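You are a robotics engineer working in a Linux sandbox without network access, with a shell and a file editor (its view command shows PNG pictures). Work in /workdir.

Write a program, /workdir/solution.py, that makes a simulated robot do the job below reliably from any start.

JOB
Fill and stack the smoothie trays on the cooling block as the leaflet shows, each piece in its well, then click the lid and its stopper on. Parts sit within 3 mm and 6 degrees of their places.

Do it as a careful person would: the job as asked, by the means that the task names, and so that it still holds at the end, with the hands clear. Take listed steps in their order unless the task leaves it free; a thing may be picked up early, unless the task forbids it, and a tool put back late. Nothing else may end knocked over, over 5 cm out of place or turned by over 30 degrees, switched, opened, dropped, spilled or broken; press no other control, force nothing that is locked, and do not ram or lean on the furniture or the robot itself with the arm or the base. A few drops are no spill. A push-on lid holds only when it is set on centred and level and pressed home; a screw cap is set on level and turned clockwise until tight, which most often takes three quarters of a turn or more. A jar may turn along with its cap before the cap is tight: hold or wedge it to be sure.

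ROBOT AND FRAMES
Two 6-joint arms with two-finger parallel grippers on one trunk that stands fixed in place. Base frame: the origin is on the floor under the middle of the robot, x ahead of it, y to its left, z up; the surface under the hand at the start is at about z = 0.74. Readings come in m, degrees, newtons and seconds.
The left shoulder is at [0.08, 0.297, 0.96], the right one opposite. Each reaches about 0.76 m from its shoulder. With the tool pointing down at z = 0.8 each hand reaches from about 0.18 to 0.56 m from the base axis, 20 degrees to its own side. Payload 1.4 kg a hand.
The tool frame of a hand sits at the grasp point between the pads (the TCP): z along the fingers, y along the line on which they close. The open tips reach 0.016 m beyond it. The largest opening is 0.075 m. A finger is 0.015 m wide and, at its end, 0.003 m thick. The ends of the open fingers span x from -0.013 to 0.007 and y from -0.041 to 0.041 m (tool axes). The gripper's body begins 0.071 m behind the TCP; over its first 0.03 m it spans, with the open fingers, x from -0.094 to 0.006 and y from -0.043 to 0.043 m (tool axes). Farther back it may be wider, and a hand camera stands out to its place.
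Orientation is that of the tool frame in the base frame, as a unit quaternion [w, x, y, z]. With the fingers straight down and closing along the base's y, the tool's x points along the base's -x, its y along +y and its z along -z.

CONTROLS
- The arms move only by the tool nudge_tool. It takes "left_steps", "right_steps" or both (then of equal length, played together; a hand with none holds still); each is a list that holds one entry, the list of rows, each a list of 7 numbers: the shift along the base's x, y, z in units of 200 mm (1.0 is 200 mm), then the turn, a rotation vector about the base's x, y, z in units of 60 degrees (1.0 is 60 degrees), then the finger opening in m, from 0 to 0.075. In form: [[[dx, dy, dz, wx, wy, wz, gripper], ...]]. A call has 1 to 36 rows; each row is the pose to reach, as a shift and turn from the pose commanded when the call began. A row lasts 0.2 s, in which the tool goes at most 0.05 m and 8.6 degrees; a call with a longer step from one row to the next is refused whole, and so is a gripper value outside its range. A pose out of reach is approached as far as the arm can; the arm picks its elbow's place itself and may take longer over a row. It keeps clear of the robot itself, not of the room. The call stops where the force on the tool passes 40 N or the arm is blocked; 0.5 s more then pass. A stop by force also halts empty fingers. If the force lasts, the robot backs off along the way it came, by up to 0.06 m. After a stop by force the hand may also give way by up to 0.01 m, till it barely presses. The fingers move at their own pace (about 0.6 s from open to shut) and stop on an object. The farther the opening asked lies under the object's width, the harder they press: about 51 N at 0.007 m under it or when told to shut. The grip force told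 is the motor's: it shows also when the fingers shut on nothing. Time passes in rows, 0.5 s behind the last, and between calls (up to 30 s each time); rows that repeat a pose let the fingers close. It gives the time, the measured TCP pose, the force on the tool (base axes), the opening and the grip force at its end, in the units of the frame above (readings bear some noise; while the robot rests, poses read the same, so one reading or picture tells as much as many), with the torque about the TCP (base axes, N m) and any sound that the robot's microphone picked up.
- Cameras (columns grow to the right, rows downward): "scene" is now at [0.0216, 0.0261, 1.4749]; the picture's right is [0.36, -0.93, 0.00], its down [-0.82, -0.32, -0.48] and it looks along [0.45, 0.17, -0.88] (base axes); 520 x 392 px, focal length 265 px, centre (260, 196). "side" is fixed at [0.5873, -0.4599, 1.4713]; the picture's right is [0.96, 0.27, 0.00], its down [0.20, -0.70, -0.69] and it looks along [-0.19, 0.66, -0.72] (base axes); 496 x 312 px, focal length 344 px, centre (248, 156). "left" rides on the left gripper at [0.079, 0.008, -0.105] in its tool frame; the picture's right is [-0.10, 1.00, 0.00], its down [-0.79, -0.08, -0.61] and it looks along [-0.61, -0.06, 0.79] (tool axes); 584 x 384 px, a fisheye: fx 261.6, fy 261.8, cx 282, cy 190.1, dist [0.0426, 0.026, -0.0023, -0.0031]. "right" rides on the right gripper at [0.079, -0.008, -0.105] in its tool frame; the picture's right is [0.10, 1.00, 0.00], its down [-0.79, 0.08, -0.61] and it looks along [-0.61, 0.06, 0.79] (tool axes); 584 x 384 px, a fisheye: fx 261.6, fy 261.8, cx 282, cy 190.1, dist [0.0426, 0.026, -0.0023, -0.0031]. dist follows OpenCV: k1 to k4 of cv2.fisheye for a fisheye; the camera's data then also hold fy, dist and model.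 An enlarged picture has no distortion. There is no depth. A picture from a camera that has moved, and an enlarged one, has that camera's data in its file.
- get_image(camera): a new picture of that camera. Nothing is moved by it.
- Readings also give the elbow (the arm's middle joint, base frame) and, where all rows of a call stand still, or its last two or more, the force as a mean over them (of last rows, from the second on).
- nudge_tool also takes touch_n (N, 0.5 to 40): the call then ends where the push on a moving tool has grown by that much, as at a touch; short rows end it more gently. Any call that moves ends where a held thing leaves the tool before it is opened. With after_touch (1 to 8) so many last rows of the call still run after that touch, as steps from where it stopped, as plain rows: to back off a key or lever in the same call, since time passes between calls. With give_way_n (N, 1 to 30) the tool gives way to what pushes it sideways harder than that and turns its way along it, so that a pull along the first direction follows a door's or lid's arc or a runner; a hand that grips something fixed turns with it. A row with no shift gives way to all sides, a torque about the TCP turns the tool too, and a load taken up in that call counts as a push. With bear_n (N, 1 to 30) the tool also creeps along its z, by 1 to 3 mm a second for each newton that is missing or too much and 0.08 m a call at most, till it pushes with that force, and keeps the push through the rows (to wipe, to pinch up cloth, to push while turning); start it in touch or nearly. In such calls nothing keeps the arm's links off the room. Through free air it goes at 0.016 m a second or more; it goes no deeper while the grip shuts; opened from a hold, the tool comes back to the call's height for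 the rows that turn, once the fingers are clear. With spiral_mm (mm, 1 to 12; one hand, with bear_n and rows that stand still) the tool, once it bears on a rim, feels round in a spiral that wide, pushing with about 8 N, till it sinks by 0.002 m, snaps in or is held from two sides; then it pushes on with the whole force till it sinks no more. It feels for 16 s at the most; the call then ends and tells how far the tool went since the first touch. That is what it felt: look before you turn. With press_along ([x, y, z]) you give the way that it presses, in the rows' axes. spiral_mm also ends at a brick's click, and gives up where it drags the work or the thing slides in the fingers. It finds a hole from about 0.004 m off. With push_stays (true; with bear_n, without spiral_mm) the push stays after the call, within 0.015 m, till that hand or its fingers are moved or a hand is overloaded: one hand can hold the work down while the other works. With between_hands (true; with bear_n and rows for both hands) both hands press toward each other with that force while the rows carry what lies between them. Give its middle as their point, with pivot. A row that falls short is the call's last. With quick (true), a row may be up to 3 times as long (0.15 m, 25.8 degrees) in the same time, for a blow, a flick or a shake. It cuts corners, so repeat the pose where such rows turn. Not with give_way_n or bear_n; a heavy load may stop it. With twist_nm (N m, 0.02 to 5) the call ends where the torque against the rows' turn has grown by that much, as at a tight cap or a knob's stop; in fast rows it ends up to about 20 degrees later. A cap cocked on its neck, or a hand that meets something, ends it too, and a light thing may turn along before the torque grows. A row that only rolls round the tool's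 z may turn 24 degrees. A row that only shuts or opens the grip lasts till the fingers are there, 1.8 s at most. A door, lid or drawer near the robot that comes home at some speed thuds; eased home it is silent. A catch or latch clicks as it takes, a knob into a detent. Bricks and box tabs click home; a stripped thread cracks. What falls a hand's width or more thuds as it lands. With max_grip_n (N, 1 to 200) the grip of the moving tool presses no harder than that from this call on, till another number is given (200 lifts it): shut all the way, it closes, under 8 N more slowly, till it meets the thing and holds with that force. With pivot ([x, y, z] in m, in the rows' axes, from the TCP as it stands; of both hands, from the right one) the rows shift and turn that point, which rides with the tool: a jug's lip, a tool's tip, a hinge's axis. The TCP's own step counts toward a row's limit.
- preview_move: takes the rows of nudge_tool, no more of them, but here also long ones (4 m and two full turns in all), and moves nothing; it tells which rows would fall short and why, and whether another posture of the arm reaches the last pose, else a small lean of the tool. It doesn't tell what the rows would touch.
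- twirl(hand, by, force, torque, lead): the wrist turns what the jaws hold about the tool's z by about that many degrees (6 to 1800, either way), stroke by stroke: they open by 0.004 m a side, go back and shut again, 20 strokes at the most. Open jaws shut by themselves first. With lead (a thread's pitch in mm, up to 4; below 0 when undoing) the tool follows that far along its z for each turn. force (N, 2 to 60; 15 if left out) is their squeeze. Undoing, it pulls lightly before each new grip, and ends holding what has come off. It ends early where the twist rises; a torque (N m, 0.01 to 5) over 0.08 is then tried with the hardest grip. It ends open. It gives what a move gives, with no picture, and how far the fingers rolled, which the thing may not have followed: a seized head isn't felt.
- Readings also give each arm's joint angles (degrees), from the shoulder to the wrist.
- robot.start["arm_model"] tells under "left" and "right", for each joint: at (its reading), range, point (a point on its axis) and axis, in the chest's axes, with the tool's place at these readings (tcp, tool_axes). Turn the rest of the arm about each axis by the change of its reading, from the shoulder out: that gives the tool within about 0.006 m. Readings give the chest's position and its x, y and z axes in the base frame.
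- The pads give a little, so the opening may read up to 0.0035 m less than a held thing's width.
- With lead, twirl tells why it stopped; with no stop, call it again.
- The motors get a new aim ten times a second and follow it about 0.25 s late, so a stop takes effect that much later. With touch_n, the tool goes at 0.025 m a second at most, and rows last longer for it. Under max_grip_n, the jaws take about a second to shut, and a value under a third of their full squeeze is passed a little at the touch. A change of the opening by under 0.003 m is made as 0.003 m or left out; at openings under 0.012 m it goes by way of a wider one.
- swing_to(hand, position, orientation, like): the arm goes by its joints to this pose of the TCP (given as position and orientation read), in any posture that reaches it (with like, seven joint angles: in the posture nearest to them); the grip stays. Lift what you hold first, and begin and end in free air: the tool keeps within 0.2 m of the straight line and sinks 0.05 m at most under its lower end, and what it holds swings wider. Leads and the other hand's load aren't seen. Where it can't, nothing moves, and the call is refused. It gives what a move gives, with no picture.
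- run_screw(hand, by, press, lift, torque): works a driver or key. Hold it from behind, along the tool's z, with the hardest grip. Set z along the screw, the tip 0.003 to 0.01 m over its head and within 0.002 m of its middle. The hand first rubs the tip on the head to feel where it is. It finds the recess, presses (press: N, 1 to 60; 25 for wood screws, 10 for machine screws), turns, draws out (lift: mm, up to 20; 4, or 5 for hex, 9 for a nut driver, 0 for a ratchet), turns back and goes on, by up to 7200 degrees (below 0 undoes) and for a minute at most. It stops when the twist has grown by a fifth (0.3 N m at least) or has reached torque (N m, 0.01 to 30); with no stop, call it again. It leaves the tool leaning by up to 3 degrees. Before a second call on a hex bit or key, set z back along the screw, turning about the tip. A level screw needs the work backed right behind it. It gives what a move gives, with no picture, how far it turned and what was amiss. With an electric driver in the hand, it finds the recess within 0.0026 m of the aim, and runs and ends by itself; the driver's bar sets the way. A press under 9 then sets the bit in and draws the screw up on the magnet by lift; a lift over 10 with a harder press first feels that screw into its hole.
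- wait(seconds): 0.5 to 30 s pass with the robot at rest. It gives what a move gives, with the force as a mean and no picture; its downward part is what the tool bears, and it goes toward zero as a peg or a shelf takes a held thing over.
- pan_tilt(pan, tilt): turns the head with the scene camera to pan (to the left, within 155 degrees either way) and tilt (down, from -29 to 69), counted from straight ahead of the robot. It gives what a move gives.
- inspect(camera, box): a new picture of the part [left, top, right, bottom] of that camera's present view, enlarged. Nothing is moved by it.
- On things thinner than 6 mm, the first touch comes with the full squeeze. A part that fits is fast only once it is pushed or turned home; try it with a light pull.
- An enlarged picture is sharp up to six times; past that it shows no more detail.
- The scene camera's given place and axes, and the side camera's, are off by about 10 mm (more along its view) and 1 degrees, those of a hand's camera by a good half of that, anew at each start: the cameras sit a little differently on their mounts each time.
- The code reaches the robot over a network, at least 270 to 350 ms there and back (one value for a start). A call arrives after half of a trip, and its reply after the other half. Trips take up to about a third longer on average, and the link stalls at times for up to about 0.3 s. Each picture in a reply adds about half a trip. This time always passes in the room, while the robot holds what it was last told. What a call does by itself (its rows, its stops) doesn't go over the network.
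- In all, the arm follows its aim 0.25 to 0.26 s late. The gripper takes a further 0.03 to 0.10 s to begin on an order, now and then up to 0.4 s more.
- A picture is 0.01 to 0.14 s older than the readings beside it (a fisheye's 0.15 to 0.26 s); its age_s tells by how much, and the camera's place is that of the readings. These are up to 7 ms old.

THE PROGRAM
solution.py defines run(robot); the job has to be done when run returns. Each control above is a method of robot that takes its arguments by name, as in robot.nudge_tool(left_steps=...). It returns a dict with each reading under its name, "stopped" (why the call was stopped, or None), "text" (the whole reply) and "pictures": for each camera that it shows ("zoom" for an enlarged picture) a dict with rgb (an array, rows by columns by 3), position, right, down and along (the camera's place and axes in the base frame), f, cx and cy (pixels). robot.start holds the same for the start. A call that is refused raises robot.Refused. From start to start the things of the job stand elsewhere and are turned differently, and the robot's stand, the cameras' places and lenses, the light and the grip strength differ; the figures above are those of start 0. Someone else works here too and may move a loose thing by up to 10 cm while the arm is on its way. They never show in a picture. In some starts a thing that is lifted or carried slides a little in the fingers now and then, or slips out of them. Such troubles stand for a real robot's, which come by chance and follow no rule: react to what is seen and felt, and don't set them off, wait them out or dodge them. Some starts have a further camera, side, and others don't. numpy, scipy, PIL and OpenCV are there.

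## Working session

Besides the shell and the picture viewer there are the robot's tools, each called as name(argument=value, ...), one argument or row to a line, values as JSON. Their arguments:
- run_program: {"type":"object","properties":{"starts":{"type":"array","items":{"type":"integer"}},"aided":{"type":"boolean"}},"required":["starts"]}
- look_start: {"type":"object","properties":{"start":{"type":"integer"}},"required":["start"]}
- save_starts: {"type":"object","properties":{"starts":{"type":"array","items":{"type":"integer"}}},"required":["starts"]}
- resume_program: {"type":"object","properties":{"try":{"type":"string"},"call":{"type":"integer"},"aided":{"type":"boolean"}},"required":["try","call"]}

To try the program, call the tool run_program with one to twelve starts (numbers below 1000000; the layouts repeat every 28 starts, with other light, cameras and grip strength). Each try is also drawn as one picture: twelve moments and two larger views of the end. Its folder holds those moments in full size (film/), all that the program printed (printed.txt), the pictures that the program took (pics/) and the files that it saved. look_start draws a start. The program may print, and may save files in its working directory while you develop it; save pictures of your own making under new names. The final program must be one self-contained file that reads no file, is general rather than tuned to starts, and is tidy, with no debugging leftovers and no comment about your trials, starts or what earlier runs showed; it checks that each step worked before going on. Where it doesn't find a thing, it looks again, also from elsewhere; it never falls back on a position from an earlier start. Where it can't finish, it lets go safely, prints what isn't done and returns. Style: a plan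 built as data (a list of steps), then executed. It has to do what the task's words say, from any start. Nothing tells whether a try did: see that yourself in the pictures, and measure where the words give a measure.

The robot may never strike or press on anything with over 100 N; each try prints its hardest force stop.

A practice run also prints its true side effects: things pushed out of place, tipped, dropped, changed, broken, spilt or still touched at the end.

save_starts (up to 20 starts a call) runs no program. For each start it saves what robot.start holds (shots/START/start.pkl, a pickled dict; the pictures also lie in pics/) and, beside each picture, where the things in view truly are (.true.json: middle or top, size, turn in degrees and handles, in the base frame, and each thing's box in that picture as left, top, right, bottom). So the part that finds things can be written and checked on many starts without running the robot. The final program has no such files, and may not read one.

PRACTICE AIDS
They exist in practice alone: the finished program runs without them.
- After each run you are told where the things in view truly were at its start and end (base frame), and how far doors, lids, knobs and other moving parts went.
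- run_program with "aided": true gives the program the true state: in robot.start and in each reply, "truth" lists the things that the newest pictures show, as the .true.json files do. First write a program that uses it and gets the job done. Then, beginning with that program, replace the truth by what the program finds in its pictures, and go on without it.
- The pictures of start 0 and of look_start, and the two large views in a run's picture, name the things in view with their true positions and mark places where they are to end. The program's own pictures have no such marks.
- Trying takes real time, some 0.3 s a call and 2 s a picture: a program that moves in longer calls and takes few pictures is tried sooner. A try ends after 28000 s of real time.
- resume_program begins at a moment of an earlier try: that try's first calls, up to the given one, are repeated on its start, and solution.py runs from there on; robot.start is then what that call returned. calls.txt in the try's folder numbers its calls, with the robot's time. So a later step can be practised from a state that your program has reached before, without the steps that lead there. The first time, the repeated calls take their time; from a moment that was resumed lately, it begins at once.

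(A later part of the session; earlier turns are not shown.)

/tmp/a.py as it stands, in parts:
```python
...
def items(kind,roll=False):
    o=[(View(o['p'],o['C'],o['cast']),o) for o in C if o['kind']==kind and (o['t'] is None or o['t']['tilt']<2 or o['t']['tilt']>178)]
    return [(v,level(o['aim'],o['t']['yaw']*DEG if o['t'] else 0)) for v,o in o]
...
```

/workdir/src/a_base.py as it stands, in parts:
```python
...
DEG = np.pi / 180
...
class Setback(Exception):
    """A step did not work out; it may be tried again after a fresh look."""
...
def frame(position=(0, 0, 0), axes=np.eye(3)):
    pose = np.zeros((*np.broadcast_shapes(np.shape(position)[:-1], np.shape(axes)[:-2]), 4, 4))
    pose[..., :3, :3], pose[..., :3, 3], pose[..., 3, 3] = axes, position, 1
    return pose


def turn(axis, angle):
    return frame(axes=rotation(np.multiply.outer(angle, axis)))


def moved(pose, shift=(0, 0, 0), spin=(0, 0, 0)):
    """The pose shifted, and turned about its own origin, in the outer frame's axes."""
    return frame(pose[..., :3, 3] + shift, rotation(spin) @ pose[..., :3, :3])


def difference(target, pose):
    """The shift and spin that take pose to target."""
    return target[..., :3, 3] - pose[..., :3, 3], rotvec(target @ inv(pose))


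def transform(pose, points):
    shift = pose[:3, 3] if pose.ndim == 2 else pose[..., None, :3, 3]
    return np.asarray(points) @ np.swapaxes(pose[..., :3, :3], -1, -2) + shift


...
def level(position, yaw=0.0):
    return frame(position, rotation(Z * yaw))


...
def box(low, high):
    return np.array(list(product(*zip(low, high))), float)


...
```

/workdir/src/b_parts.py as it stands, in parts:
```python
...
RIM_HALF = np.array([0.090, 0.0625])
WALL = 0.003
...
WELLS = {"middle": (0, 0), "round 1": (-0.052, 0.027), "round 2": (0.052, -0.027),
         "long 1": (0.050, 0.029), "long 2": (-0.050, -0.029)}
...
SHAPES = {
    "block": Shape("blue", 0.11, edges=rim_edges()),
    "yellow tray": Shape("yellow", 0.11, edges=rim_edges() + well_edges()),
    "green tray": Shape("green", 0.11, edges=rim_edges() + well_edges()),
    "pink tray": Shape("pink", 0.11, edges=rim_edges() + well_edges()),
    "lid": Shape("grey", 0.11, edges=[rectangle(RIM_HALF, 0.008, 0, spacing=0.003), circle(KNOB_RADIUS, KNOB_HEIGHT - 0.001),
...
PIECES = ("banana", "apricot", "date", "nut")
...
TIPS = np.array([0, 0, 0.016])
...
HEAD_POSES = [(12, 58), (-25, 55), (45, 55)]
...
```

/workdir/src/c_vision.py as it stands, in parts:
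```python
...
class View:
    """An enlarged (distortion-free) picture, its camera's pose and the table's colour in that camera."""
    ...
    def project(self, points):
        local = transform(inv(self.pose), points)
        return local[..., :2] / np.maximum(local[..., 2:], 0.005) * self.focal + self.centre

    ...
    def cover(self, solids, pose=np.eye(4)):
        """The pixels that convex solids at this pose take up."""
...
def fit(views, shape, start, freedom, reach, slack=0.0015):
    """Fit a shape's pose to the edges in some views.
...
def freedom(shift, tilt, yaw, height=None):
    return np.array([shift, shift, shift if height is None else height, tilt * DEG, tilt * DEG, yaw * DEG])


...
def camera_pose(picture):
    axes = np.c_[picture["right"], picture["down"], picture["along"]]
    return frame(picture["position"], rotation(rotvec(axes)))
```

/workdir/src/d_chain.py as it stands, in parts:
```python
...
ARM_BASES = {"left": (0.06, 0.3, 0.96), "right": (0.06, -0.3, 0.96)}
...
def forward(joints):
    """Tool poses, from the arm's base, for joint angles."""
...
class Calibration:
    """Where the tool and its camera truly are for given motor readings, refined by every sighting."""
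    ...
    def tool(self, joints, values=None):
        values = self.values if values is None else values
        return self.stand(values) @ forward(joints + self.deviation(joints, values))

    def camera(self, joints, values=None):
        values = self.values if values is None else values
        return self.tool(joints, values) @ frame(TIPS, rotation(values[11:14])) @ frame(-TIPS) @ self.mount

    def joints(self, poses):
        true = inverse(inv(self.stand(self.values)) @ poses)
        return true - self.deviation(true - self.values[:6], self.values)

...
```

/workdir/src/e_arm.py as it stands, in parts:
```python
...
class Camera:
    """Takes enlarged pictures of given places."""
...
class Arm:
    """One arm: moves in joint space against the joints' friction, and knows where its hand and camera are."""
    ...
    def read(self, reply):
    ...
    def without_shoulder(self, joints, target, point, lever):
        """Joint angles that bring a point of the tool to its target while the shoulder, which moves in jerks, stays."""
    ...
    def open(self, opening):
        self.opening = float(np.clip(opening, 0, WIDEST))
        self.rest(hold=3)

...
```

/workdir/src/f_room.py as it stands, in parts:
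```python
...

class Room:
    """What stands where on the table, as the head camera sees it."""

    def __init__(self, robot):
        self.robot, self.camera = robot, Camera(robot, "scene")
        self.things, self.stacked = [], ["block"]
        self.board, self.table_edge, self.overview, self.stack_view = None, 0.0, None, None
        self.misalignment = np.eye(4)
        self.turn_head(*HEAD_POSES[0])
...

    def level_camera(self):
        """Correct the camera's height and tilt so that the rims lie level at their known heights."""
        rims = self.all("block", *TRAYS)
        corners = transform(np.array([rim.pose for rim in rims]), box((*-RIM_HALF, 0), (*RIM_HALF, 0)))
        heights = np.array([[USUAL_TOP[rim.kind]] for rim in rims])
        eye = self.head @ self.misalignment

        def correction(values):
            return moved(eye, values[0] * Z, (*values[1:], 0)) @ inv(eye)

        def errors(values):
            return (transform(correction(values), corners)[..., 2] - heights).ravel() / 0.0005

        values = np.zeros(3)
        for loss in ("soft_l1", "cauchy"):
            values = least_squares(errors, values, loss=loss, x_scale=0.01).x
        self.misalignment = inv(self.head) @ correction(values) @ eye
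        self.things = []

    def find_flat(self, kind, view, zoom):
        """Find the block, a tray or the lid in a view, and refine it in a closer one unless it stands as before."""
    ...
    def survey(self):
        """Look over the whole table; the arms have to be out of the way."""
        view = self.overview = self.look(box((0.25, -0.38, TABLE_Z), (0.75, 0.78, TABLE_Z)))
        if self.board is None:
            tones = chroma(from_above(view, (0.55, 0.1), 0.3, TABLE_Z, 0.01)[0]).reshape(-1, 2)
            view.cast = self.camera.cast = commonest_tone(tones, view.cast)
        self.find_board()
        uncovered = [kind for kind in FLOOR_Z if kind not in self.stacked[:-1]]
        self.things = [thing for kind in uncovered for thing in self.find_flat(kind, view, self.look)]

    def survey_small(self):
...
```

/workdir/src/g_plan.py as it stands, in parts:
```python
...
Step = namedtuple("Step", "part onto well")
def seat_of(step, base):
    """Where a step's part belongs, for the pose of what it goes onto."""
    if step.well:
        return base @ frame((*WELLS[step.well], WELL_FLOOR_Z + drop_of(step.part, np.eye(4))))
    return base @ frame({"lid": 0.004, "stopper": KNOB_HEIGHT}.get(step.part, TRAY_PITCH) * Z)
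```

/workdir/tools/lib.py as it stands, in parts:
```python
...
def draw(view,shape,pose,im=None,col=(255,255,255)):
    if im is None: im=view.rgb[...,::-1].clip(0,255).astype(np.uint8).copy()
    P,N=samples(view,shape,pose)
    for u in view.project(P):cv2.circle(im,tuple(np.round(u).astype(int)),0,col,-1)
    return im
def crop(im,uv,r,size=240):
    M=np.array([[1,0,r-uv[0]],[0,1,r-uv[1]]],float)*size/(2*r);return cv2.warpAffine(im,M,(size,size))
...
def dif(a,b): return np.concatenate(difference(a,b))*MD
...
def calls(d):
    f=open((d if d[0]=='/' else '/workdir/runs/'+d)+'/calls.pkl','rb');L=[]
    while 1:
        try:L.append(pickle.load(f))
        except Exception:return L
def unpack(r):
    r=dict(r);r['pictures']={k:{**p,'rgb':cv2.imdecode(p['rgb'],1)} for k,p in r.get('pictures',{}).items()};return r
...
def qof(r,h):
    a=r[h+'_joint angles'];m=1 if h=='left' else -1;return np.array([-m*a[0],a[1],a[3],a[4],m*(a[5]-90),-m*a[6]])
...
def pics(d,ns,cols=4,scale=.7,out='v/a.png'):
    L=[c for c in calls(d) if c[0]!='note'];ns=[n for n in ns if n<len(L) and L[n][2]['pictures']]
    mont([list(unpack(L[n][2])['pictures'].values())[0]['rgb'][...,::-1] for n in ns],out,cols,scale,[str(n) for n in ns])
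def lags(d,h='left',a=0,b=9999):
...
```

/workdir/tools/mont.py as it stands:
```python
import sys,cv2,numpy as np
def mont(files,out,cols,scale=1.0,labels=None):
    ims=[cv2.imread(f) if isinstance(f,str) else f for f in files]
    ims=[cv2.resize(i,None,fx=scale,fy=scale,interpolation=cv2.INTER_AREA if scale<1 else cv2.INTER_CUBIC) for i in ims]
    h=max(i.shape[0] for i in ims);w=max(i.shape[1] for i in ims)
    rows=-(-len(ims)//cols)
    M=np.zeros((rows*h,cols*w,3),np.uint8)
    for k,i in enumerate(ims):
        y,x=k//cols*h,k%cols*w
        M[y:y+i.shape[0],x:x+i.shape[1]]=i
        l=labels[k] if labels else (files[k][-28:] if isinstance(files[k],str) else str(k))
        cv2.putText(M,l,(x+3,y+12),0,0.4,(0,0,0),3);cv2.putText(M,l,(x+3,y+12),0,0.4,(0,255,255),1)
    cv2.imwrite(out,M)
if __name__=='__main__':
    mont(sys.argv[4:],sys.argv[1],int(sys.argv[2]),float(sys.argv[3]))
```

```bash
cd /workdir && cat src/h_skills.py src/y_steps.py; echo ------; cat tools/x2.py tools/rec.py tools/build.py tools/t6.py tools/r; echo -----; cat tools/lib.py
```

```text
# ---------------------------------------------------------------- handling

HOVER = 0.035
SIGHTING_ERROR = np.diag(freedom(0.0008, 0.2, 0.2) ** 2)


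class Worker:
    """The two arms and the head, and what they can do together."""

    def __init__(self, robot):
        self.robot = robot
        self.arms = [Arm(robot, side) for side in ARM_BASES]
        self.room = Room(robot)
        self.failed = []

    def get_ready(self):
        for arm in self.arms:
            arm.anchor()
            arm.glide(np.linspace(arm.motors, arm.PARKED[arm.side], 20), 0.042)
            arm.find_mount()
        self.room.survey()
        self.room.level_camera()
        self.survey()
        for arm in self.arms:
            self.calibrate(arm)
            self.park(arm)

    def survey(self):
        for arm in self.arms:
            self.park(arm)
        self.room.survey()
        self.room.survey_small()

    def travel(self, arm, goal, terrain, load=(), clearance=0.018, **options):
        """Go to some joint angles: straight up, over all that is in the way, and straight down."""
        points = np.vstack([hand_points(arm.gap), hand_points(max(arm.opening, arm.gap)), *load])
        line = np.linspace(arm.motors, goal, int(np.abs(goal - arm.motors).max() / DEG) + 2)
        lift = np.zeros(len(line))
        for _ in range(3):
            lift += (terrain.lift_needed(arm.calibration.tool(raised(line, lift)), points) + clearance).clip(0)
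            lift = np.minimum(np.maximum.accumulate(lift), np.maximum.accumulate(lift[::-1])[::-1])
        lift = ndimage.uniform_filter1d(ndimage.maximum_filter1d(lift, 17), 15, mode="nearest")
        path = [raised(line[0], np.linspace(0, lift[0], 8)), raised(line, lift), raised(goal, np.linspace(lift[-1], 0, 8))]
        arm.glide(np.vstack(path), np.r_[[0.018] * 8, [0.04] * len(line), [0.018] * 8], **options)

    def park(self, arm):
        if np.abs(arm.motors - arm.PARKED[arm.side]).max() > 15 * DEG:
            self.travel(arm, arm.PARKED[arm.side], Terrain(self.room), hold=1)

    def vantage(self, arm, place, roll):
        """Joint angles from which the hand camera sees a place well, with the wrist rolled about so."""
        offset = place - ARM_BASES[arm.side]
        azimuth, distance = np.arctan2(offset[1], offset[0]), norm(offset[:2])
        lean, back, rolls = np.array(list(product(np.arange(0, 55, 5) * DEG, np.arange(0, 0.35, 0.02), (roll, roll / 2)))).T
        poses = level(place, azimuth) @ frame(np.outer(-back, X) + 0.095 * Z) @ turn(Y, np.pi - lean) @ turn(Z, rolls)
        joints = arm.calibration.joints(poses)
        seen = (inv(poses @ arm.calibration.mount) @ [*place, 1])[:, :3]
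        off_axis = np.arccos(unit(seen) @ unit(np.array([0, -0.25, 1])))
        return joints[np.argmin(5 * norm(seen, axis=1) + 2 * off_axis ** 2 + 0.3 * lean + 0.3 * np.abs(rolls - roll)
                                + 100 * (joint_margin(joints) < 2 * DEG))]

    def calibrate(self, arm):
        """Learn an arm's errors by looking from several sides at parts that the head has measured."""
        tour = {"left": [("pink tray", 50), ("yellow tray", -30), ("block", -70), ("block", 60), ("lid", 0)],
                "right": [("lid", -60), ("lid", 60), ("block", 0)]}[arm.side]
        terrain, cast_known = Terrain(self.room), False
        for kind, roll in tour:
            for thing in self.room.all(kind):
                self.travel(arm, self.vantage(arm, thing.place, roll * DEG), terrain, clearance=0.05)
                view = arm.look(around(thing.place, 0.14))
                if not cast_known:
                    view.cast = arm.camera.cast = cast_like(view, self.room.overview)
                    cast_known = True
                found = Fit(thing.pose, 0, None)
                for shift in (0 * X, *around(0, 0.025)[::2]):
                    if found.support < 0.6:
                        again = fit([view], SHAPES[kind], moved(thing.pose, shift), freedom(0.02, 5, 5), 0.025)
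                        found = max(found, again, key=lambda entry: entry.support)
                if found.support > 0.4:
                    arm.calibration.learn(arm.links, inv(view.pose) @ found.pose, thing.pose, SIGHTING_ERROR + 9 * found.covariance)

    def sight(self, arm, thing, head_view=None):
        """A resting thing's pose as the arm's own camera sees it."""
        shape = SHAPES[thing.kind]
        view = arm.look(around(thing.place, shape.radius + 0.022))
        if thing.kind in SMALL:
            near = [other for other in small_things(view, [thing.kind], thing.place[2]) if norm(other.place - thing.place) < 0.018]
            if not near:
                raise Setback(f"the {thing.kind} is no longer where it was")
            found = resting_pose([view, head_view], thing, self.room.floors(thing.place), 0.008)
        else:
            found = fit([view], shape, thing.pose, freedom(0.004, 0.7, 1), 0.008)
        if found.support < 0.35:
            raise Setback(f"the {thing.kind} does not look as it did")
        return found.pose

    def hold_of(self, arm, kind, hold):
        """The tool's pose in the frame of the thing that it holds, as the hand camera sees it."""
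        shape, expected = SHAPES[kind], arm.tool @ inv(hold)
        view = arm.look(around(expected[:3, 3], shape.radius + 0.015))
        view.pose = inv(arm.tool) @ view.pose
        loose = np.r_[0.002, 0.0007, 0.001, np.array([4, 6, 6]) * DEG]
        found = fit([view], shape, inv(hold), loose if kind in SMALL else freedom(0.006, 4, 4), 0.006 if kind in SMALL else 0.012)
        if found.support < 0.3:
            raise Setback(f"the {kind} is not in the hand as it should be")
        return inv(found.pose)

    def pick(self, grasp, seat):
        """Take a thing, looking at it again from close by first. Returns the grasp as it was made."""
        arm, thing, grip = grasp.arm, grasp.thing, GRIPS[grasp.thing.kind]
        head_view = self.room.look(around(thing.place, 0.03)) if thing.kind in SMALL else None
        for _ in range(3):
            planned, arm.opening = grasp.pose, grasp.width + grip.opening
            self.travel(arm, raised(arm.calibration.joints(planned), HOVER), Terrain(self.room))
            thing.pose = self.sight(arm, thing, head_view)
            terrain = Terrain(self.room, thing if thing.kind in SMALL else None)
            grasp = best_grasp(arm, terrain, thing, seat, self.failed, planned)
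            shift, spin = difference(grasp.pose, planned)
            if not np.isfinite(grasp.cost):
                raise Setback(f"the {thing.kind} is out of reach")
            if norm(shift) < 0.012 and norm(spin) < 20 * DEG:
                break
        else:
            raise Setback(f"no steady grasp was found for the {thing.kind}")
        self.failed.append(grasp.pose)
        arm.poise(grasp.pose, grip.point, 0.017)
        arm.settle(moved(grasp.pose, 0.017 * Z), grip.point, 0.0025, rounds=3)
        arm.settle(grasp.pose, grip.point, 0.001, rounds=5)
        arm.shut(grip.force)
        if abs(arm.gap - grasp.width) > 0.006:
            raise Setback(f"the fingers did not close on the {thing.kind}")
        arm.rise(0.02)
        self.failed.pop()
        return grasp

# ---------------------------------------------------------------- the plan

# What the leaflet shows in each tray's wells, from the bottom tray up.
FILLINGS = {
    "yellow tray": {"long 1": "date", "long 2": "date", "middle": "banana", "round 1": "banana", "round 2": "banana"},
    "green tray": {"long 1": "nut", "long 2": "nut", "middle": "apricot", "round 1": "banana", "round 2": "banana"},
    "pink tray": {"long 1": "date", "long 2": "date", "middle": "banana", "round 1": "apricot", "round 2": "apricot"},
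}


def make_plan():
    plan, below = [], "block"
    for tray, filling in FILLINGS.items():
        plan += [Step(tray, below, None)] + [Step(piece, tray, well) for well, piece in filling.items()]
        below = tray
    return plan + [Step("lid", below, None), Step("stopper", "lid", None)]
------
def T(w,tag):
    r=w.robot.get_image(camera='scene');w.robot.note('truth',tag=tag,truth=r['truth'])
def put(w,g,step,off=0):
    arm,th=g.arm,g.thing;terr=Terrain(w.room,th);hold=w.hold_of(arm,th.kind,g.hold)
    print(th.kind,'gap',arm.gap,arm.grip_force,'hold',np.round(np.concatenate(difference(hold,g.hold))*[1e3,1e3,1e3,57,57,57],1))
    seats=turned_copies(th.kind,seat_of(step,w.room.top.pose));seat=seats[np.argmin(pose_costs(arm,terr,seats@hold,g.width+RELEASE))]
    load=[transform(inv(hold),np.vstack(BODIES[th.kind]))]
    w.travel(arm,raised(arm.calibration.joints(seat@hold),.04),terr,load)
    hold=w.hold_of(arm,th.kind,hold);pt=inv(hold)[:3,3];return arm,seat,hold,pt
def run(robot):
    robot=Rec(robot);robot.note=lambda t,**k:(pickle.dump(('note',t,k),robot.f),robot.f.flush())
    w=Worker(robot);w.get_ready();room=w.room;L,R=w.arms;print('ready',robot.n)
    robot.note('state',cal=[(a.calibration.values,a.calibration.covariance,a.calibration.mount,a.camera.cast) for a in w.arms],mis=room.misalignment,cast=room.camera.cast,head=room.head)
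    for step in [Step('yellow tray','block',None),Step('date','yellow tray','long 1'),Step('banana','yellow tray','middle'),Step('apricot','yellow tray','round 1'),Step('lid','yellow tray',None),Step('stopper','lid',None)]:
        seat=seat_of(step,room.top.pose);th=min(room.all(step.part)[:1 if step.part=='stopper' else 3],key=lambda t:norm(t.place-seat[:3,3]))
        g=w.pick(best_grasp(L,Terrain(room,th if th.kind in SMALL else None),th,seat),seat)
        if step.part in('lid','stopper'):
            P=frame((.42,.1,1.0))@turn(Z,-.5)@turn(Y,np.pi-70*DEG);w.travel(L,L.calibration.joints(P),Terrain(room,th),[transform(inv(g.hold),np.vstack(BODIES[th.kind]))],clearance=.04)
            for wr in(0,-45,-22):
                if wr:L.glide(np.linspace(L.motors,L.motors+np.eye(6)[3]*wr*DEG,9),.03)
                c=(L.tool@inv(g.hold))[:3,3];room.look(np.vstack([around(c+d*Z,SHAPES[th.kind].radius) for d in(-.03,.03)]));robot.note('show',kind=th.kind,pose=L.tool@inv(w.hold_of(L,th.kind,g.hold)))
        arm,seat,hold,pt=put(w,g,step);lever=.02 if th.kind in SMALL else .06
        arm.poise(seat@hold,pt,.009);m=[arm.settle(moved(seat@hold,.008*Z),pt,.0012,lever)];room.look(around(seat[:3,3],.12));print('call',robot.n)
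        m+=[arm.settle(moved(seat@hold,.001*Z),pt,.0008,lever,4)];room.look(around(seat[:3,3],.12));print('miss',np.round(m,4))
        arm.open(g.width+RELEASE+.005*(not step.well));arm.rise(.018);th.pose=seat
        if not step.well and step.part!='stopper':room.stacked.append(step.part)
        w.survey();T(w,step.part);robot.note('room',seat=seat,things=[(t.kind,t.pose,t.support) for t in room.things])

import pickle,time,traceback
def _pack(r):
    r=dict(r);r['pictures']={k:{**p,'rgb':cv2.imencode('.png',p['rgb'])[1]} for k,p in r.get('pictures',{}).items()};return r
class Rec:
    def __init__(s,robot):s.r=robot;s.start=robot.start;s.Refused=robot.Refused;s.f=open('calls.pkl','wb');s.n=0;pickle.dump(('start',{},_pack(robot.start)),s.f);Rec.me=s
    def note(s,tag,**k):pickle.dump(('note',tag,k),s.f);s.f.flush()
    def __getattr__(s,n):
        def f(**k):
            r=getattr(s.r,n)(**k);s.n+=1;pickle.dump((n,k,_pack(r)),s.f);s.f.flush();return r
        return f
# tools/r tools/build.py [dev.py ...] : concatenate src/ (+ optional dev files) into solution.py
import glob,sys
open('/workdir/solution.py','w').write('\n'.join(open(f).read() for f in sorted(glob.glob('/workdir/src/[a-z]_*.py'))+sys.argv[1:]))
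# offline planner check on the surveyed scenes
from lib import *
from types import SimpleNamespace as NS
S=pickle.load(open('/tmp/scenes.pkl','rb'));st=pickle.load(open('shots/0/start.pkl','rb'))
arms=[Arm(NS(start=st),s) for s in ARM_BASES];t0=time.time()
r=Room.__new__(Room)
for s in range(28):
    if s in S:
        d=S[s];r=Room.__new__(Room);r.stacked=['block'];r.board=None;r.table_edge=0;r.overview=View(d['P'][0],d['C'],d['cast']);r.find_board()
        r.things=[Thing(k,p) for k,p in d['big'].items()];V=[View(p,d['C'],d['cast']) for p in d['P'][1:3]]
        r.things+=distinct([t for v in V for t in r.find_small(v)+holder_in(v,r.board)]);line=''.join(str(len(r.all(k))) for k in(*SMALL,'holder'))
    else:
        tr={}
        for f in glob.glob(f'shots/{s}/pics/*.true.json'):
            j=json.load(open(f));tr.update({t['name'].replace(' freezer','').replace('cooling ',''):t for t in (j if isinstance(j,list) else j['things'])})
        r.things=[Thing(k,level(np.array(t['centre'])+Z*(.015 if k=='block' else .018),t['yaw']*DEG)) for k,t in tr.items() if k in FLOOR_Z];r.board=level((.55,-.1,.75));line='------'
    for step in make_plan():
        if not [t for t in r.all(step.part) if t.support<5]:continue
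        seat=seat_of(step,r.the(step.onto).pose);th=min([t for t in r.all(step.part) if t.support<5][:dict(banana=6,date=4,apricot=3,nut=2).get(step.part,1)-sum(t.support>5 for t in r.all(step.part))],key=lambda t:norm(t.place-seat[:3,3]))
        T=Terrain(r,th if th.kind in SMALL else None);g=min((best_grasp(a,T,th,seat) for a in arms),key=lambda g:g.cost)
        line+=f" {step.part[0].upper() if not step.well else step.part[0]}{'' if g.direct else '>' if g.arm.side=='right' else '<'}{g.cost:.0f}/{tilt_of(g.pose)/DEG:.0f}"
        th.pose=seat;th.support=9
    print(s,line)
print(time.time()-t0)
#!/bin/bash
# run python (stdin or file) with tools on the path, from /workdir
cd /workdir; export PYTHONPATH=$PYTHONPATH:/workdir/tools OMP_NUM_THREADS=1 OPENBLAS_NUM_THREADS=1; exec python3 "${@:--}"
-----
import glob,pickle,sys,time,json
for _f in sorted(glob.glob('/workdir/src/[a-z]_*.py')): exec(compile(open(_f).read(),_f,'exec'))
from mont import mont
np.set_printoptions(precision=2,suppress=True,linewidth=190)
CAST=np.array([-.055,.04])
def draw(view,shape,pose,im=None,col=(255,255,255)):
    if im is None: im=view.rgb[...,::-1].clip(0,255).astype(np.uint8).copy()
    P,N=samples(view,shape,pose)
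    for u in view.project(P):cv2.circle(im,tuple(np.round(u).astype(int)),0,col,-1)
    return im
def crop(im,uv,r,size=240):
    M=np.array([[1,0,r-uv[0]],[0,1,r-uv[1]]],float)*size/(2*r);return cv2.warpAffine(im,M,(size,size))
def toolT(r,h):
    q=r[h+'_orientation'];return frame(r[h+'_position'],Rotation.from_quat([*q[1:],q[0]]).as_matrix())
def survey_logs():
    for f in sorted(glob.glob('/workdir/runs/007_*/log.pkl')):
        log=pickle.load(open(f,'rb'));Zs=[]
        for n,kw,r,c in log:
            if 'left_position' in r:last=r
            if n=='get_image':tr=r['truth']
            if n=='inspect':Zs.append((kw['camera'],r['pictures']['zoom'],r.get('aim'),last))
        yield f.split('start')[-1][:-8],log[0][2],tr,Zs
def edge_pixels(v,sh,pose,reach=.001):
    P,N=outline_samples(v,sh.solids,pose,.001) if not sh.edges else edge_samples(v,sh.edges,pose);u=v.project(P);ok=v.shows(u);u,N=u[ok],N[ok];sc=v.scale(pose[:3,3])
    o,w=edge_candidates(v,sh,u,N,reach*sc,np.clip(.0008*sc,1.5,3.5));w=w*np.exp(-.5*(o/(reach*sc))**2);i=w.argmax(1);k=np.arange(len(i));ok=w[k,i]>.4
    return (u+N*o[k,i][:,None])[ok]
def sdist(v,solids,pose,u):
    ds=[]
    for so in solids:
        px=v.project(transform(pose,so));h=px[cv2.convexHull(px.astype(np.float32),returnPoints=False)[:,0]];n=unit((np.roll(h,-1,0)-h)[:,::-1]*[1,-1])
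        ds.append((u@n.T-(h*n).sum(1)).max(1))
    return np.min(ds,0)/v.scale(pose[:3,3])
MD=np.r_[[1e3]*3,[1/DEG]*3]
def dif(a,b): return np.concatenate(difference(a,b))*MD
COLS=[(255,0,0),(0,160,0),(0,0,255),(0,0,0),(200,0,200),(0,160,255),(160,160,0)]
def plot(series,xr,yr,dx,dy,size=(420,280)):
    im=np.full((size[1],size[0],3),255,np.uint8);f=lambda x,y:(int((x-xr[0])/(xr[1]-xr[0])*size[0]),int((yr[1]-y)/(yr[1]-yr[0])*size[1]))
    for x in np.arange(np.ceil(xr[0]/dx),xr[1]/dx)*dx:cv2.line(im,f(x,yr[0]),f(x,yr[1]),(220 if x else 120,)*3)
    for y in np.arange(np.ceil(yr[0]/dy),yr[1]/dy)*dy:cv2.line(im,f(xr[0],y),f(xr[1],y),(220 if y else 120,)*3)
    for k,(xs,ys) in enumerate(series):
        for x,y in zip(xs,ys):cv2.circle(im,f(x,y),2,COLS[k%7],-1)
    return cv2.rectangle(im,(0,0),(size[0]-1,size[1]-1),0)
def bundle(solids,d,colour,items,fr,sd=3,its=4):
    """items: list of (view,pose); each view gets its own pose within fr. d in mm."""
    d=np.array(d,float);d0=d.copy();poses=[p for v,p in items]
    for it in range(its):
        sh=Shape(colour,.02,solids(d));F=[fit([v],sh,p,fr,.004) for v,p in items];poses=[f.pose for f in F];U=[edge_pixels(v,sh,p,.001) for (v,_),p in zip(items,poses)]
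        for _ in range(3):
            H=np.eye(len(d))/sd**2;g=(d-d0)/sd**2;RR=[];back=[]
            for (v,p0),p,u in zip(items,poses,U):
                r,J=derivative(lambda x:sdist(v,solids(d+x[6:]*1e3),moved(p,x[:3],x[3:6]),u)/.0002,np.zeros(6+len(d)),2e-5);J[:,6:]/=1e3;w=.3/(1+r*r)
                A=J.T@(J*w[:,None]);b=J.T@(w*r);A[:6,:6]+=np.diag(fr**-2);b[:6]+=dif(p,p0)/MD/fr**2;Ai=inv(A[:6,:6]);K=A[6:,:6]@Ai
                H=H+A[6:,6:]-K@A[:6,6:];g=g+b[6:]-K@b[:6];RR.append(r);back.append((Ai@b[:6],K.T))
            st=-np.linalg.solve(H,g);d=d+st;poses=[moved(p,*(-a-K@st).reshape(2,3)) for p,(a,K) in zip(poses,back)]
    E=np.array([dif(p,p0) for p,(v,p0) in zip(poses,items)]);print(colour,len(items),d,'res',(np.median(abs(np.concatenate(RR)))*.2).round(3),'sup',np.percentile([f.support for f in F],[10,50]),'shift',E.mean(0)[:3],E.std(0)[:3]);return d,poses
def calls(d):
    f=open((d if d[0]=='/' else '/workdir/runs/'+d)+'/calls.pkl','rb');L=[]
    while 1:
        try:L.append(pickle.load(f))
        except Exception:return L
def unpack(r):
    r=dict(r);r['pictures']={k:{**p,'rgb':cv2.imdecode(p['rgb'],1)} for k,p in r.get('pictures',{}).items()};return r
class Replay:
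    def __init__(s,L):s.L=[c for c in L if c[0]!='note'];s.start=unpack(s.L[0][2]);s.i=0
    def __getattr__(s,n):
        def f(**k):
            s.i+=1
            while s.L[s.i][0]!=n or s.L[s.i][1].get('camera')!=k.get('camera'):s.i+=1
            return unpack(s.L[s.i][2])
        return f
def qof(r,h):
    a=r[h+'_joint angles'];m=1 if h=='left' else -1;return np.array([-m*a[0],a[1],a[3],a[4],m*(a[5]-90),-m*a[6]])
def show(d,a=0,b=9999):
    n=-1
    for c in calls(d):
        if c[0]=='note':
            if a<=n<=b and 'msg' in c[2]:print('   #',c[2]['msg'])
            continue
        n+=1
        if not a<=n<=b:continue
        if c[0]=='nudge_tool':
            h='left' if 'left_steps' in c[1] else 'right';r=c[2];rows=np.array(c[1][h+'_steps'][0]);f=lambda v,k=1:' '.join(f'{x:.{k}f}' for x in v)
            print(n,h[0],len(rows),'d',f(rows[-1,:3]*200),'| p',f(np.array(r[h+'_position'])*1e3),'| q',f(qof(r,h)),'| F',f(r[h+'_contact_force'],0),'| g',round(r[h+'_finger_gap']*1e3,1),r[h+'_finger_force'],r['stopped'] or '',r.get('sound',''))
        else:print(n,c[0],c[1].get('camera',''))
def pics(d,ns,cols=4,scale=.7,out='v/a.png'):
    L=[c for c in calls(d) if c[0]!='note'];ns=[n for n in ns if n<len(L) and L[n][2]['pictures']]
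    mont([list(unpack(L[n][2])['pictures'].values())[0]['rgb'][...,::-1] for n in ns],out,cols,scale,[str(n) for n in ns])
def lags(d,h='left',a=0,b=9999):
    B=frame(ARM_BASES[h]);out=[]
    for n,c in enumerate([c for c in calls(d) if c[0]!='note']):
        if c[0]=='swing_to' and c[1]['hand']==h:o=c[1]['orientation'];C=frame(c[1]['position'],Rotation.from_quat([*o[1:],o[0]]).as_matrix());row=np.zeros(6);k=0
        elif c[0]=='nudge_tool' and h+'_steps' in c[1]:row=np.array(c[1][h+'_steps'][0][-1]);C=moved(C,row[:3]*.2,row[3:6]*60*DEG);k=len(c[1][h+'_steps'][0])
        else:continue
        if a<=n<=b:out.append((n,k,row[:3]*200,inverse(inv(B)@C)/DEG-qof(c[2],h),dif(C,toolT(c[2],h)),c[2]))
    return out
```

View /workdir/start0/pics/000_scene.png

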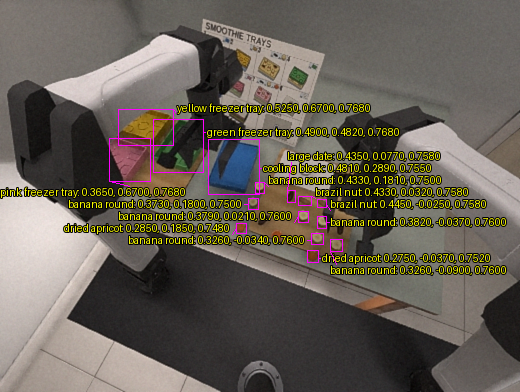

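```bash
cd /workdir && tools/r <<'E'
from lib import *
for d in ('014_start8','014_start12'):
    L=lags(d);T=[];G=[]
    for n,k,row,lag,e,r in L:
        q=qof(r,'left')*DEG
        P=forward(q+1e-5*np.eye(7,6,-1));J=np.hstack(difference(P[1:],P[0]))/1e-5
        T.append(J@np.r_[r['left_contact_force'],r['left_torque']]);G.append(lag)
    T=np.array(T);G=np.array(G)
    print(d,len(T))
    for j in range(6):
        p=np.polyfit(G[:,j],T[:,j],1);print(j,'Nm/deg %.3f off %.3f  corr %.2f  sd lag %.2f sd T %.3f  ratio %.3f'%(p[0],p[1],np.corrcoef(G[:,j],T[:,j])[0,1],G[:,j].std(),T[:,j].std(),T[:,j].std()/G[:,j].std()))
C=[c for c in calls('014_start8') if c[0]!='note']
print([ (i,c[1].get('camera'),len(c[2].get('truth') or [])) for i,c in enumerate(C) if c[0] in('inspect','get_image')][18:45])
print(C[60][2]['text'][:900]);print(C[60][2].keys())
# pitch error per shoulder error
cal=Calibration(ARM_BASES['left'],np.eye(4))
from types import SimpleNamespace as NS
a=Arm(NS(start=pickle.load(open('shots/0/start.pkl','rb'))),'left')
for x,z,lean in((.42,.8,0),(.5,.8,0),(.56,.8,0),(.5,.88,0),(.5,.8,25),(.5,.88,25)):
    P=frame((x,.3,z))@turn(Y,np.pi-lean*DEG);q=a.calibration.joints(P);w=a.without_shoulder(q+np.eye(6)[1]*DEG,P,TIPS,.002);w2=a.without_shoulder(q,moved(P,.01*Z),TIPS,.002)
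    print(x,z,lean,q/DEG,'pitch/deg sh',dif(a.calibration.tool(w),P)[4].round(2),'per 10mm up',(w2-q)/DEG)
E
```

```text
014_start8 122
0 Nm/deg -0.220 off -0.056  corr -0.28  sd lag 0.28 sd T 0.222  ratio 0.788
1 Nm/deg 0.072 off 0.068  corr 0.08  sd lag 0.76 sd T 0.645  ratio 0.850
2 Nm/deg -0.911 off -0.026  corr -0.84  sd lag 0.80 sd T 0.875  ratio 1.089
3 Nm/deg 0.130 off 0.142  corr 0.15  sd lag 0.72 sd T 0.606  ratio 0.841
4 Nm/deg -0.030 off -0.034  corr -0.10  sd lag 0.32 sd T 0.095  ratio 0.294
5 Nm/deg -0.083 off -0.010  corr -0.38  sd lag 0.39 sd T 0.086  ratio 0.219
014_start12 149
0 Nm/deg -0.601 off -0.038  corr -0.71  sd lag 0.45 sd T 0.379  ratio 0.853
1 Nm/deg -0.403 off -0.381  corr -0.29  sd lag 0.79 sd T 1.107  ratio 1.401
2 Nm/deg -1.154 off -0.135  corr -0.90  sd lag 0.93 sd T 1.201  ratio 1.285
3 Nm/deg 0.176 off 0.118  corr 0.35  sd lag 1.05 sd T 0.530  ratio 0.506
4 Nm/deg -0.086 off -0.002  corr -0.55  sd lag 1.06 sd T 0.167  ratio 0.157
5 Nm/deg -0.044 off 0.003  corr -0.29  sd lag 0.48 sd T 0.072  ratio 0.151
[(24, 'scene', 16), (25, 'scene', 16), (27, 'left', 16), (29, 'left', 16), (31, 'left', 16), (33, 'left', 16), (37, 'right', 16), (39, 'right', 16), (41, 'right', 16), (45, 'left', 16), (54, 'left', 16), (56, 'left', 16), (60, 'scene', 16), (63, 'scene', 16), (67, 'scene', 16), (68, 'scene', 16), (69, 'scene', 16), (70, 'scene', 16), (71, 'scene', 16), (72, 'scene', 16), (73, 'scene', 16), (74, 'scene', 16), (76, 'left', 16), (85, 'left', 16), (87, 'left', 16), (91, 'scene', 16), (93, 'scene', 16)]
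5.94 times; it has an f, cx and cy of its own
dict_keys(['stopped', 'text', '5.94 times; it has an f, cx and cy of its own', 'truth', 'pictures'])
0.42 0.8 0 [ 0.   39.28 94.55 46.33  0.    0.  ] pitch/deg sh 1.07 per 10mm up [ 0.    0.   -2.37  3.48 -0.   -0.  ]
0.5 0.8 0 [ 0.   56.97 61.8  61.23  0.    0.  ] pitch/deg sh 0.75 per 10mm up [ 0.    0.   -2.25  2.77 -0.   -0.  ]
0.56 0.8 0 [ 0.   71.76 33.6  74.58  0.    0.  ] pitch/deg sh -4.46 per 10mm up [-0.    0.   -3.65 -1.23  0.    0.  ]
0.5 0.88 0 [ 0.   53.72 49.49 76.78  0.    0.  ] pitch/deg sh 0.6 per 10mm up [-0.    0.   -2.28  2.2   0.    0.  ]
0.5 0.8 25 [  0.    35.02 103.06  16.81   0.     0.  ] pitch/deg sh 1.53 per 10mm up [-0.    0.   -3.25  4.97  0.   -0.  ]
0.5 0.88 25 [ 0.   27.34 94.99 32.54  0.    0.  ] pitch/deg sh 1.2 per 10mm up [ 0.    0.   -2.6   3.35 -0.   -0.  ]
```

```bash
cd /workdir && tools/r <<'E'
from lib import *
ims=[]
for d in ('014_start8','014_start12'):
    C=[c for c in calls(d) if c[0]!='note']
    ns=[i for i,c in enumerate(C) if c[0]=='inspect' and c[1]['camera']=='scene' and C[i-1][0]=='nudge_tool' and i+1<len(C) and C[i+1][0]=='nudge_tool'];print(ns)
    for n in (ns[0],190 if '8' in d else 203,232 if '8' in d else 249):ims.append(unpack(C[n][2])['pictures']['zoom']['rgb'][...,::-1])
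mont(ims,'v/a.png',3,.8)
E
```

```text
[60, 63, 91, 93, 119, 121, 150, 153, 190, 193, 232, 237]
[66, 71, 98, 103, 134, 139, 161, 166, 203, 205, 249, 254]
```

View /workdir/v/a.png

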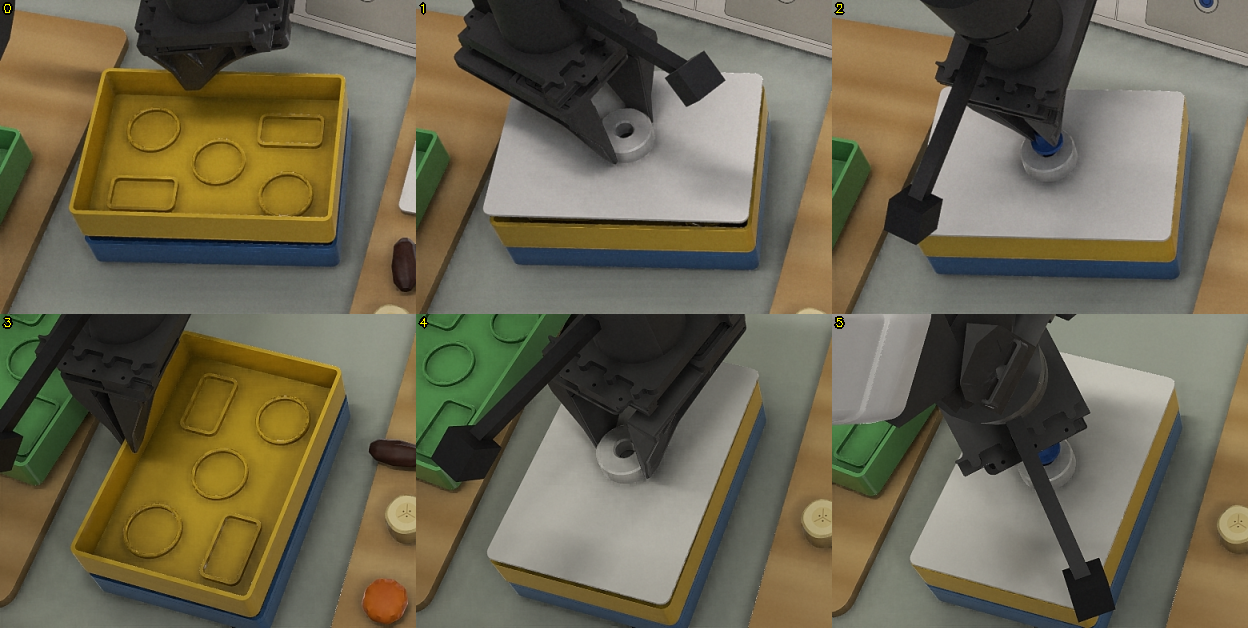

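```bash
cd /workdir && cp -r src /tmp/src_old && tools/r <<'E'
import re
s=open('src/f_room.py').read()
a=s.index('class Room:')
s=s[:a]+'''def corner_heights(pose):
    return transform(pose, box((*-RIM_HALF, 0), (*RIM_HALF, 0)))[..., 2]


def nested(thing, base):
    """Whether a tray or the lid has dropped into the rim of the part below it."""
    offset = inv(base.pose @ frame(RISE[thing.kind] * Z)) @ thing.pose
    return np.abs(corner_heights(offset)).max() < 0.0025 and norm(offset[:2, 3]) < (0.004 if thing.kind == "lid" else 0.12)


class Room:
    """What stands where on the table, as the head camera sees it."""

    def __init__(self, robot):
        self.robot, self.camera = robot, Camera(robot, "scene")
        self.things, self.stacked = [], ["block"]
        self.board, self.table_edge, self.overview, self.stack_view = None, 0.0, None, None
        self.misalignment = np.eye(4)
        self.turn_head(*HEAD_POSES[0])

    def turn_head(self, pan, tilt):
        self.robot.pan_tilt(pan=pan, tilt=tilt)
        self.head = camera_pose(self.robot.get_image(camera="scene")["pictures"]["scene"])

    def look(self, points):
        return self.camera.look(self.head @ self.misalignment, points)

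    def all(self, *kinds):
        return [thing for thing in self.things if thing.kind in kinds]

    def the(self, kind):
        if not self.all(kind):
            raise Setback(f"the {kind} is not in sight")
        return self.all(kind)[0]

    @property
    def top(self):
        return self.the(self.stacked[-1])

'''+s[s.index('    def level_camera'):]
s=s.replace('''        self.things = [thing for kind in uncovered for thing in self.find_flat(kind, view, self.look)]
''','''        before = self.all(self.stacked[-1])
        self.things = [thing for kind in uncovered for thing in self.find_flat(kind, view, self.look)]
''')
open('/tmp/f_try.py','w').write(s)
E
tools/r <<'E'
from lib import *
ims=[]
for d in ('014_start8','014_start12'):
    A=calls(d);st=[c[2] for c in A if c[0]=='note' and c[1]=='state'][0];n=-1;last=None;C=[]
    for c in A:
        if c[0]!='note':C.append(c)
        elif c[1]=='room':
            th=c[2]['things'];top=[t for t in th if t[0]=='yellow tray']
            if not top:continue
            v=View(unpack(C[-4][2])['pictures']['zoom'],st['head']@st['mis'],st['cast']);top=top[0][1]
            v.hidden=~v.cover([box((*-RIM_HALF+WALL,0),(*RIM_HALF-WALL,0))],top);tr=C[-1][2]['truth']
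            for k,p,s in th:
                if s>1 and k in PIECES:
                    well=min(WELLS,key=lambda w:norm(transform(top,(*WELLS[w],0))-p[:3,3]));seat=seat_of(Step(k,'',well),top)
                    f=fit([v],SHAPES[k],seat,freedom(.004,.3,10,.0005),.005);t=min(tr,key=lambda t:norm(np.array(t['centre'])-seat[:3,3]) if k in t['name'] else 9)
                    print(d,k,round(f.support,2),dif(f.pose,seat),'truth',(np.array(t['centre'])-seat[:3,3])*1e3)
                    if len(ims)<6 or '12' in d:ims.append(crop(draw(v,SHAPES[k],f.pose),v.project(seat[:3,3]),50,200))
mont(ims,'v/a.png',6,1);print(tr[5])
E
```

```text
014_start12 apricot 0.71 [ 1.91 -0.23 -0.03 -0.03  0.04  0.89] truth [  -8.04 -217.9   -22.3 ]
{'name': 'large date', 'centre': [0.384, 0.02, 0.758], 'size': [0.04, 0.02, 0.016], 'yaw': -8.0, 'tilt': 0, 'foot_top_z': [0.75, 0.766]}
```

View /workdir/v/a.png

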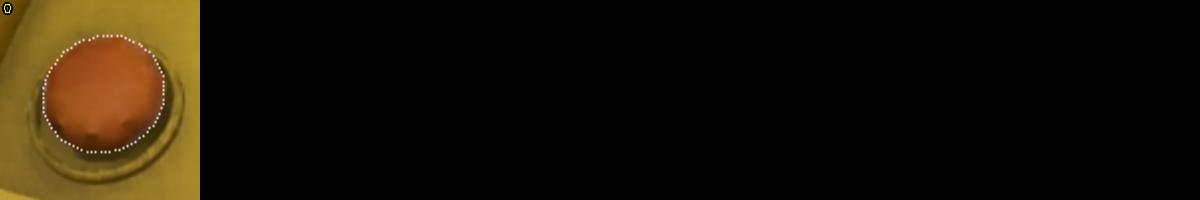

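```bash
cd /workdir && tools/r <<'E'
from lib import *
P=[];K={}
for s in range(28):
    tr={}
    for f in glob.glob(f'shots/{s}/pics/*.true.json'):
        j=json.load(open(f));tr.update({(t['name'],*t['centre']):t for t in (j if isinstance(j,list) else j['things'])})
    for t in tr.values():
        h=np.array(t['size'])/2;P.append(transform(level(t['centre'],t['yaw']*DEG),box(-h,h)));K.setdefault(t['name'].split()[-1] if 'tray' in t['name'] or 'block' in t['name'] else 'piece',[]).append(t['centre'])
P=np.vstack(P);print(P.min(0),P.max(0))
for k,v in K.items():print(k,np.percentile(v,[0,5,50,95,100],axis=0)[:,:2].T)
fs=[pickle.load(open(f,'rb'))['pictures']['scene']['f'] for f in glob.glob('shots/*/start.pkl')];print(min(fs),max(fs))
for pan in(0,6,12,18,24,30):
  for tilt in(52,58,64):
    a=np.array([np.cos(pan*DEG)*np.cos(tilt*DEG),np.sin(pan*DEG)*np.cos(tilt*DEG),-np.sin(tilt*DEG)]);r=np.array([np.sin(pan*DEG),-np.cos(pan*DEG),0]);d=np.cross(a,r);Q=P-[.022,.024,1.475]
    u=Q@r/(Q@a)*max(fs);v=Q@d/(Q@a)*max(fs);print(pan,tilt,np.round([u.min(),u.max(),v.min(),v.max()]),end=' | ')
  print()
C=[c for c in calls('014_start8') if c[0]!='note'];print([(i,c[1]['box']) for i,c in enumerate(C) if c[0]=='inspect' and 66<i<74])
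pics('014_start8',[67,68,69],3,.8)
E
```

```text
[ 0.19 -0.33  0.74] [0.77 0.81 0.79]
block [[0.33 0.34 0.46 0.53 0.55]
 [0.09 0.11 0.18 0.29 0.29]]
tray [[0.26 0.3  0.47 0.62 0.66]
 [0.28 0.33 0.52 0.67 0.71]]
piece [[ 0.21  0.27  0.38  0.53  0.7 ]
 [-0.31 -0.24 -0.08  0.08  0.18]]
198.4 270.4
0 52 [-307.  125.  -44.  126.] | 0 58 [-296.  122.  -74.   93.] | 0 64 [-288.  120. -106.   62.] | 
6 52 [-277.  139.  -54.  136.] | 6 58 [-270.  135.  -84.  102.] | 6 64 [-266.  132. -116.   71.] | 
12 52 [-249.  153.  -62.  147.] | 12 58 [-245.  147.  -93.  112.] | 12 64 [-244.  147. -125.   80.] | 
18 52 [-222.  167.  -69.  160.] | 18 58 [-221.  166. -100.  124.] | 18 64 [-221.  167. -134.   91.] | 
24 52 [-196.  189.  -75.  175.] | 24 58 [-196.  187. -107.  137.] | 24 64 [-198.  186. -141.  103.] | 
30 52 [-172.  211.  -80.  191.] | 30 58 [-172.  207. -112.  152.] | 30 64 [-175.  206. -146.  116.] | 
[(67, [59, 77, 411, 343]), (68, [26, 177, 113, 243]), (69, [161, 86, 247, 151]), (70, [167, 165, 254, 230]), (71, [208, 201, 346, 305]), (72, [227, 154, 347, 245])]
```

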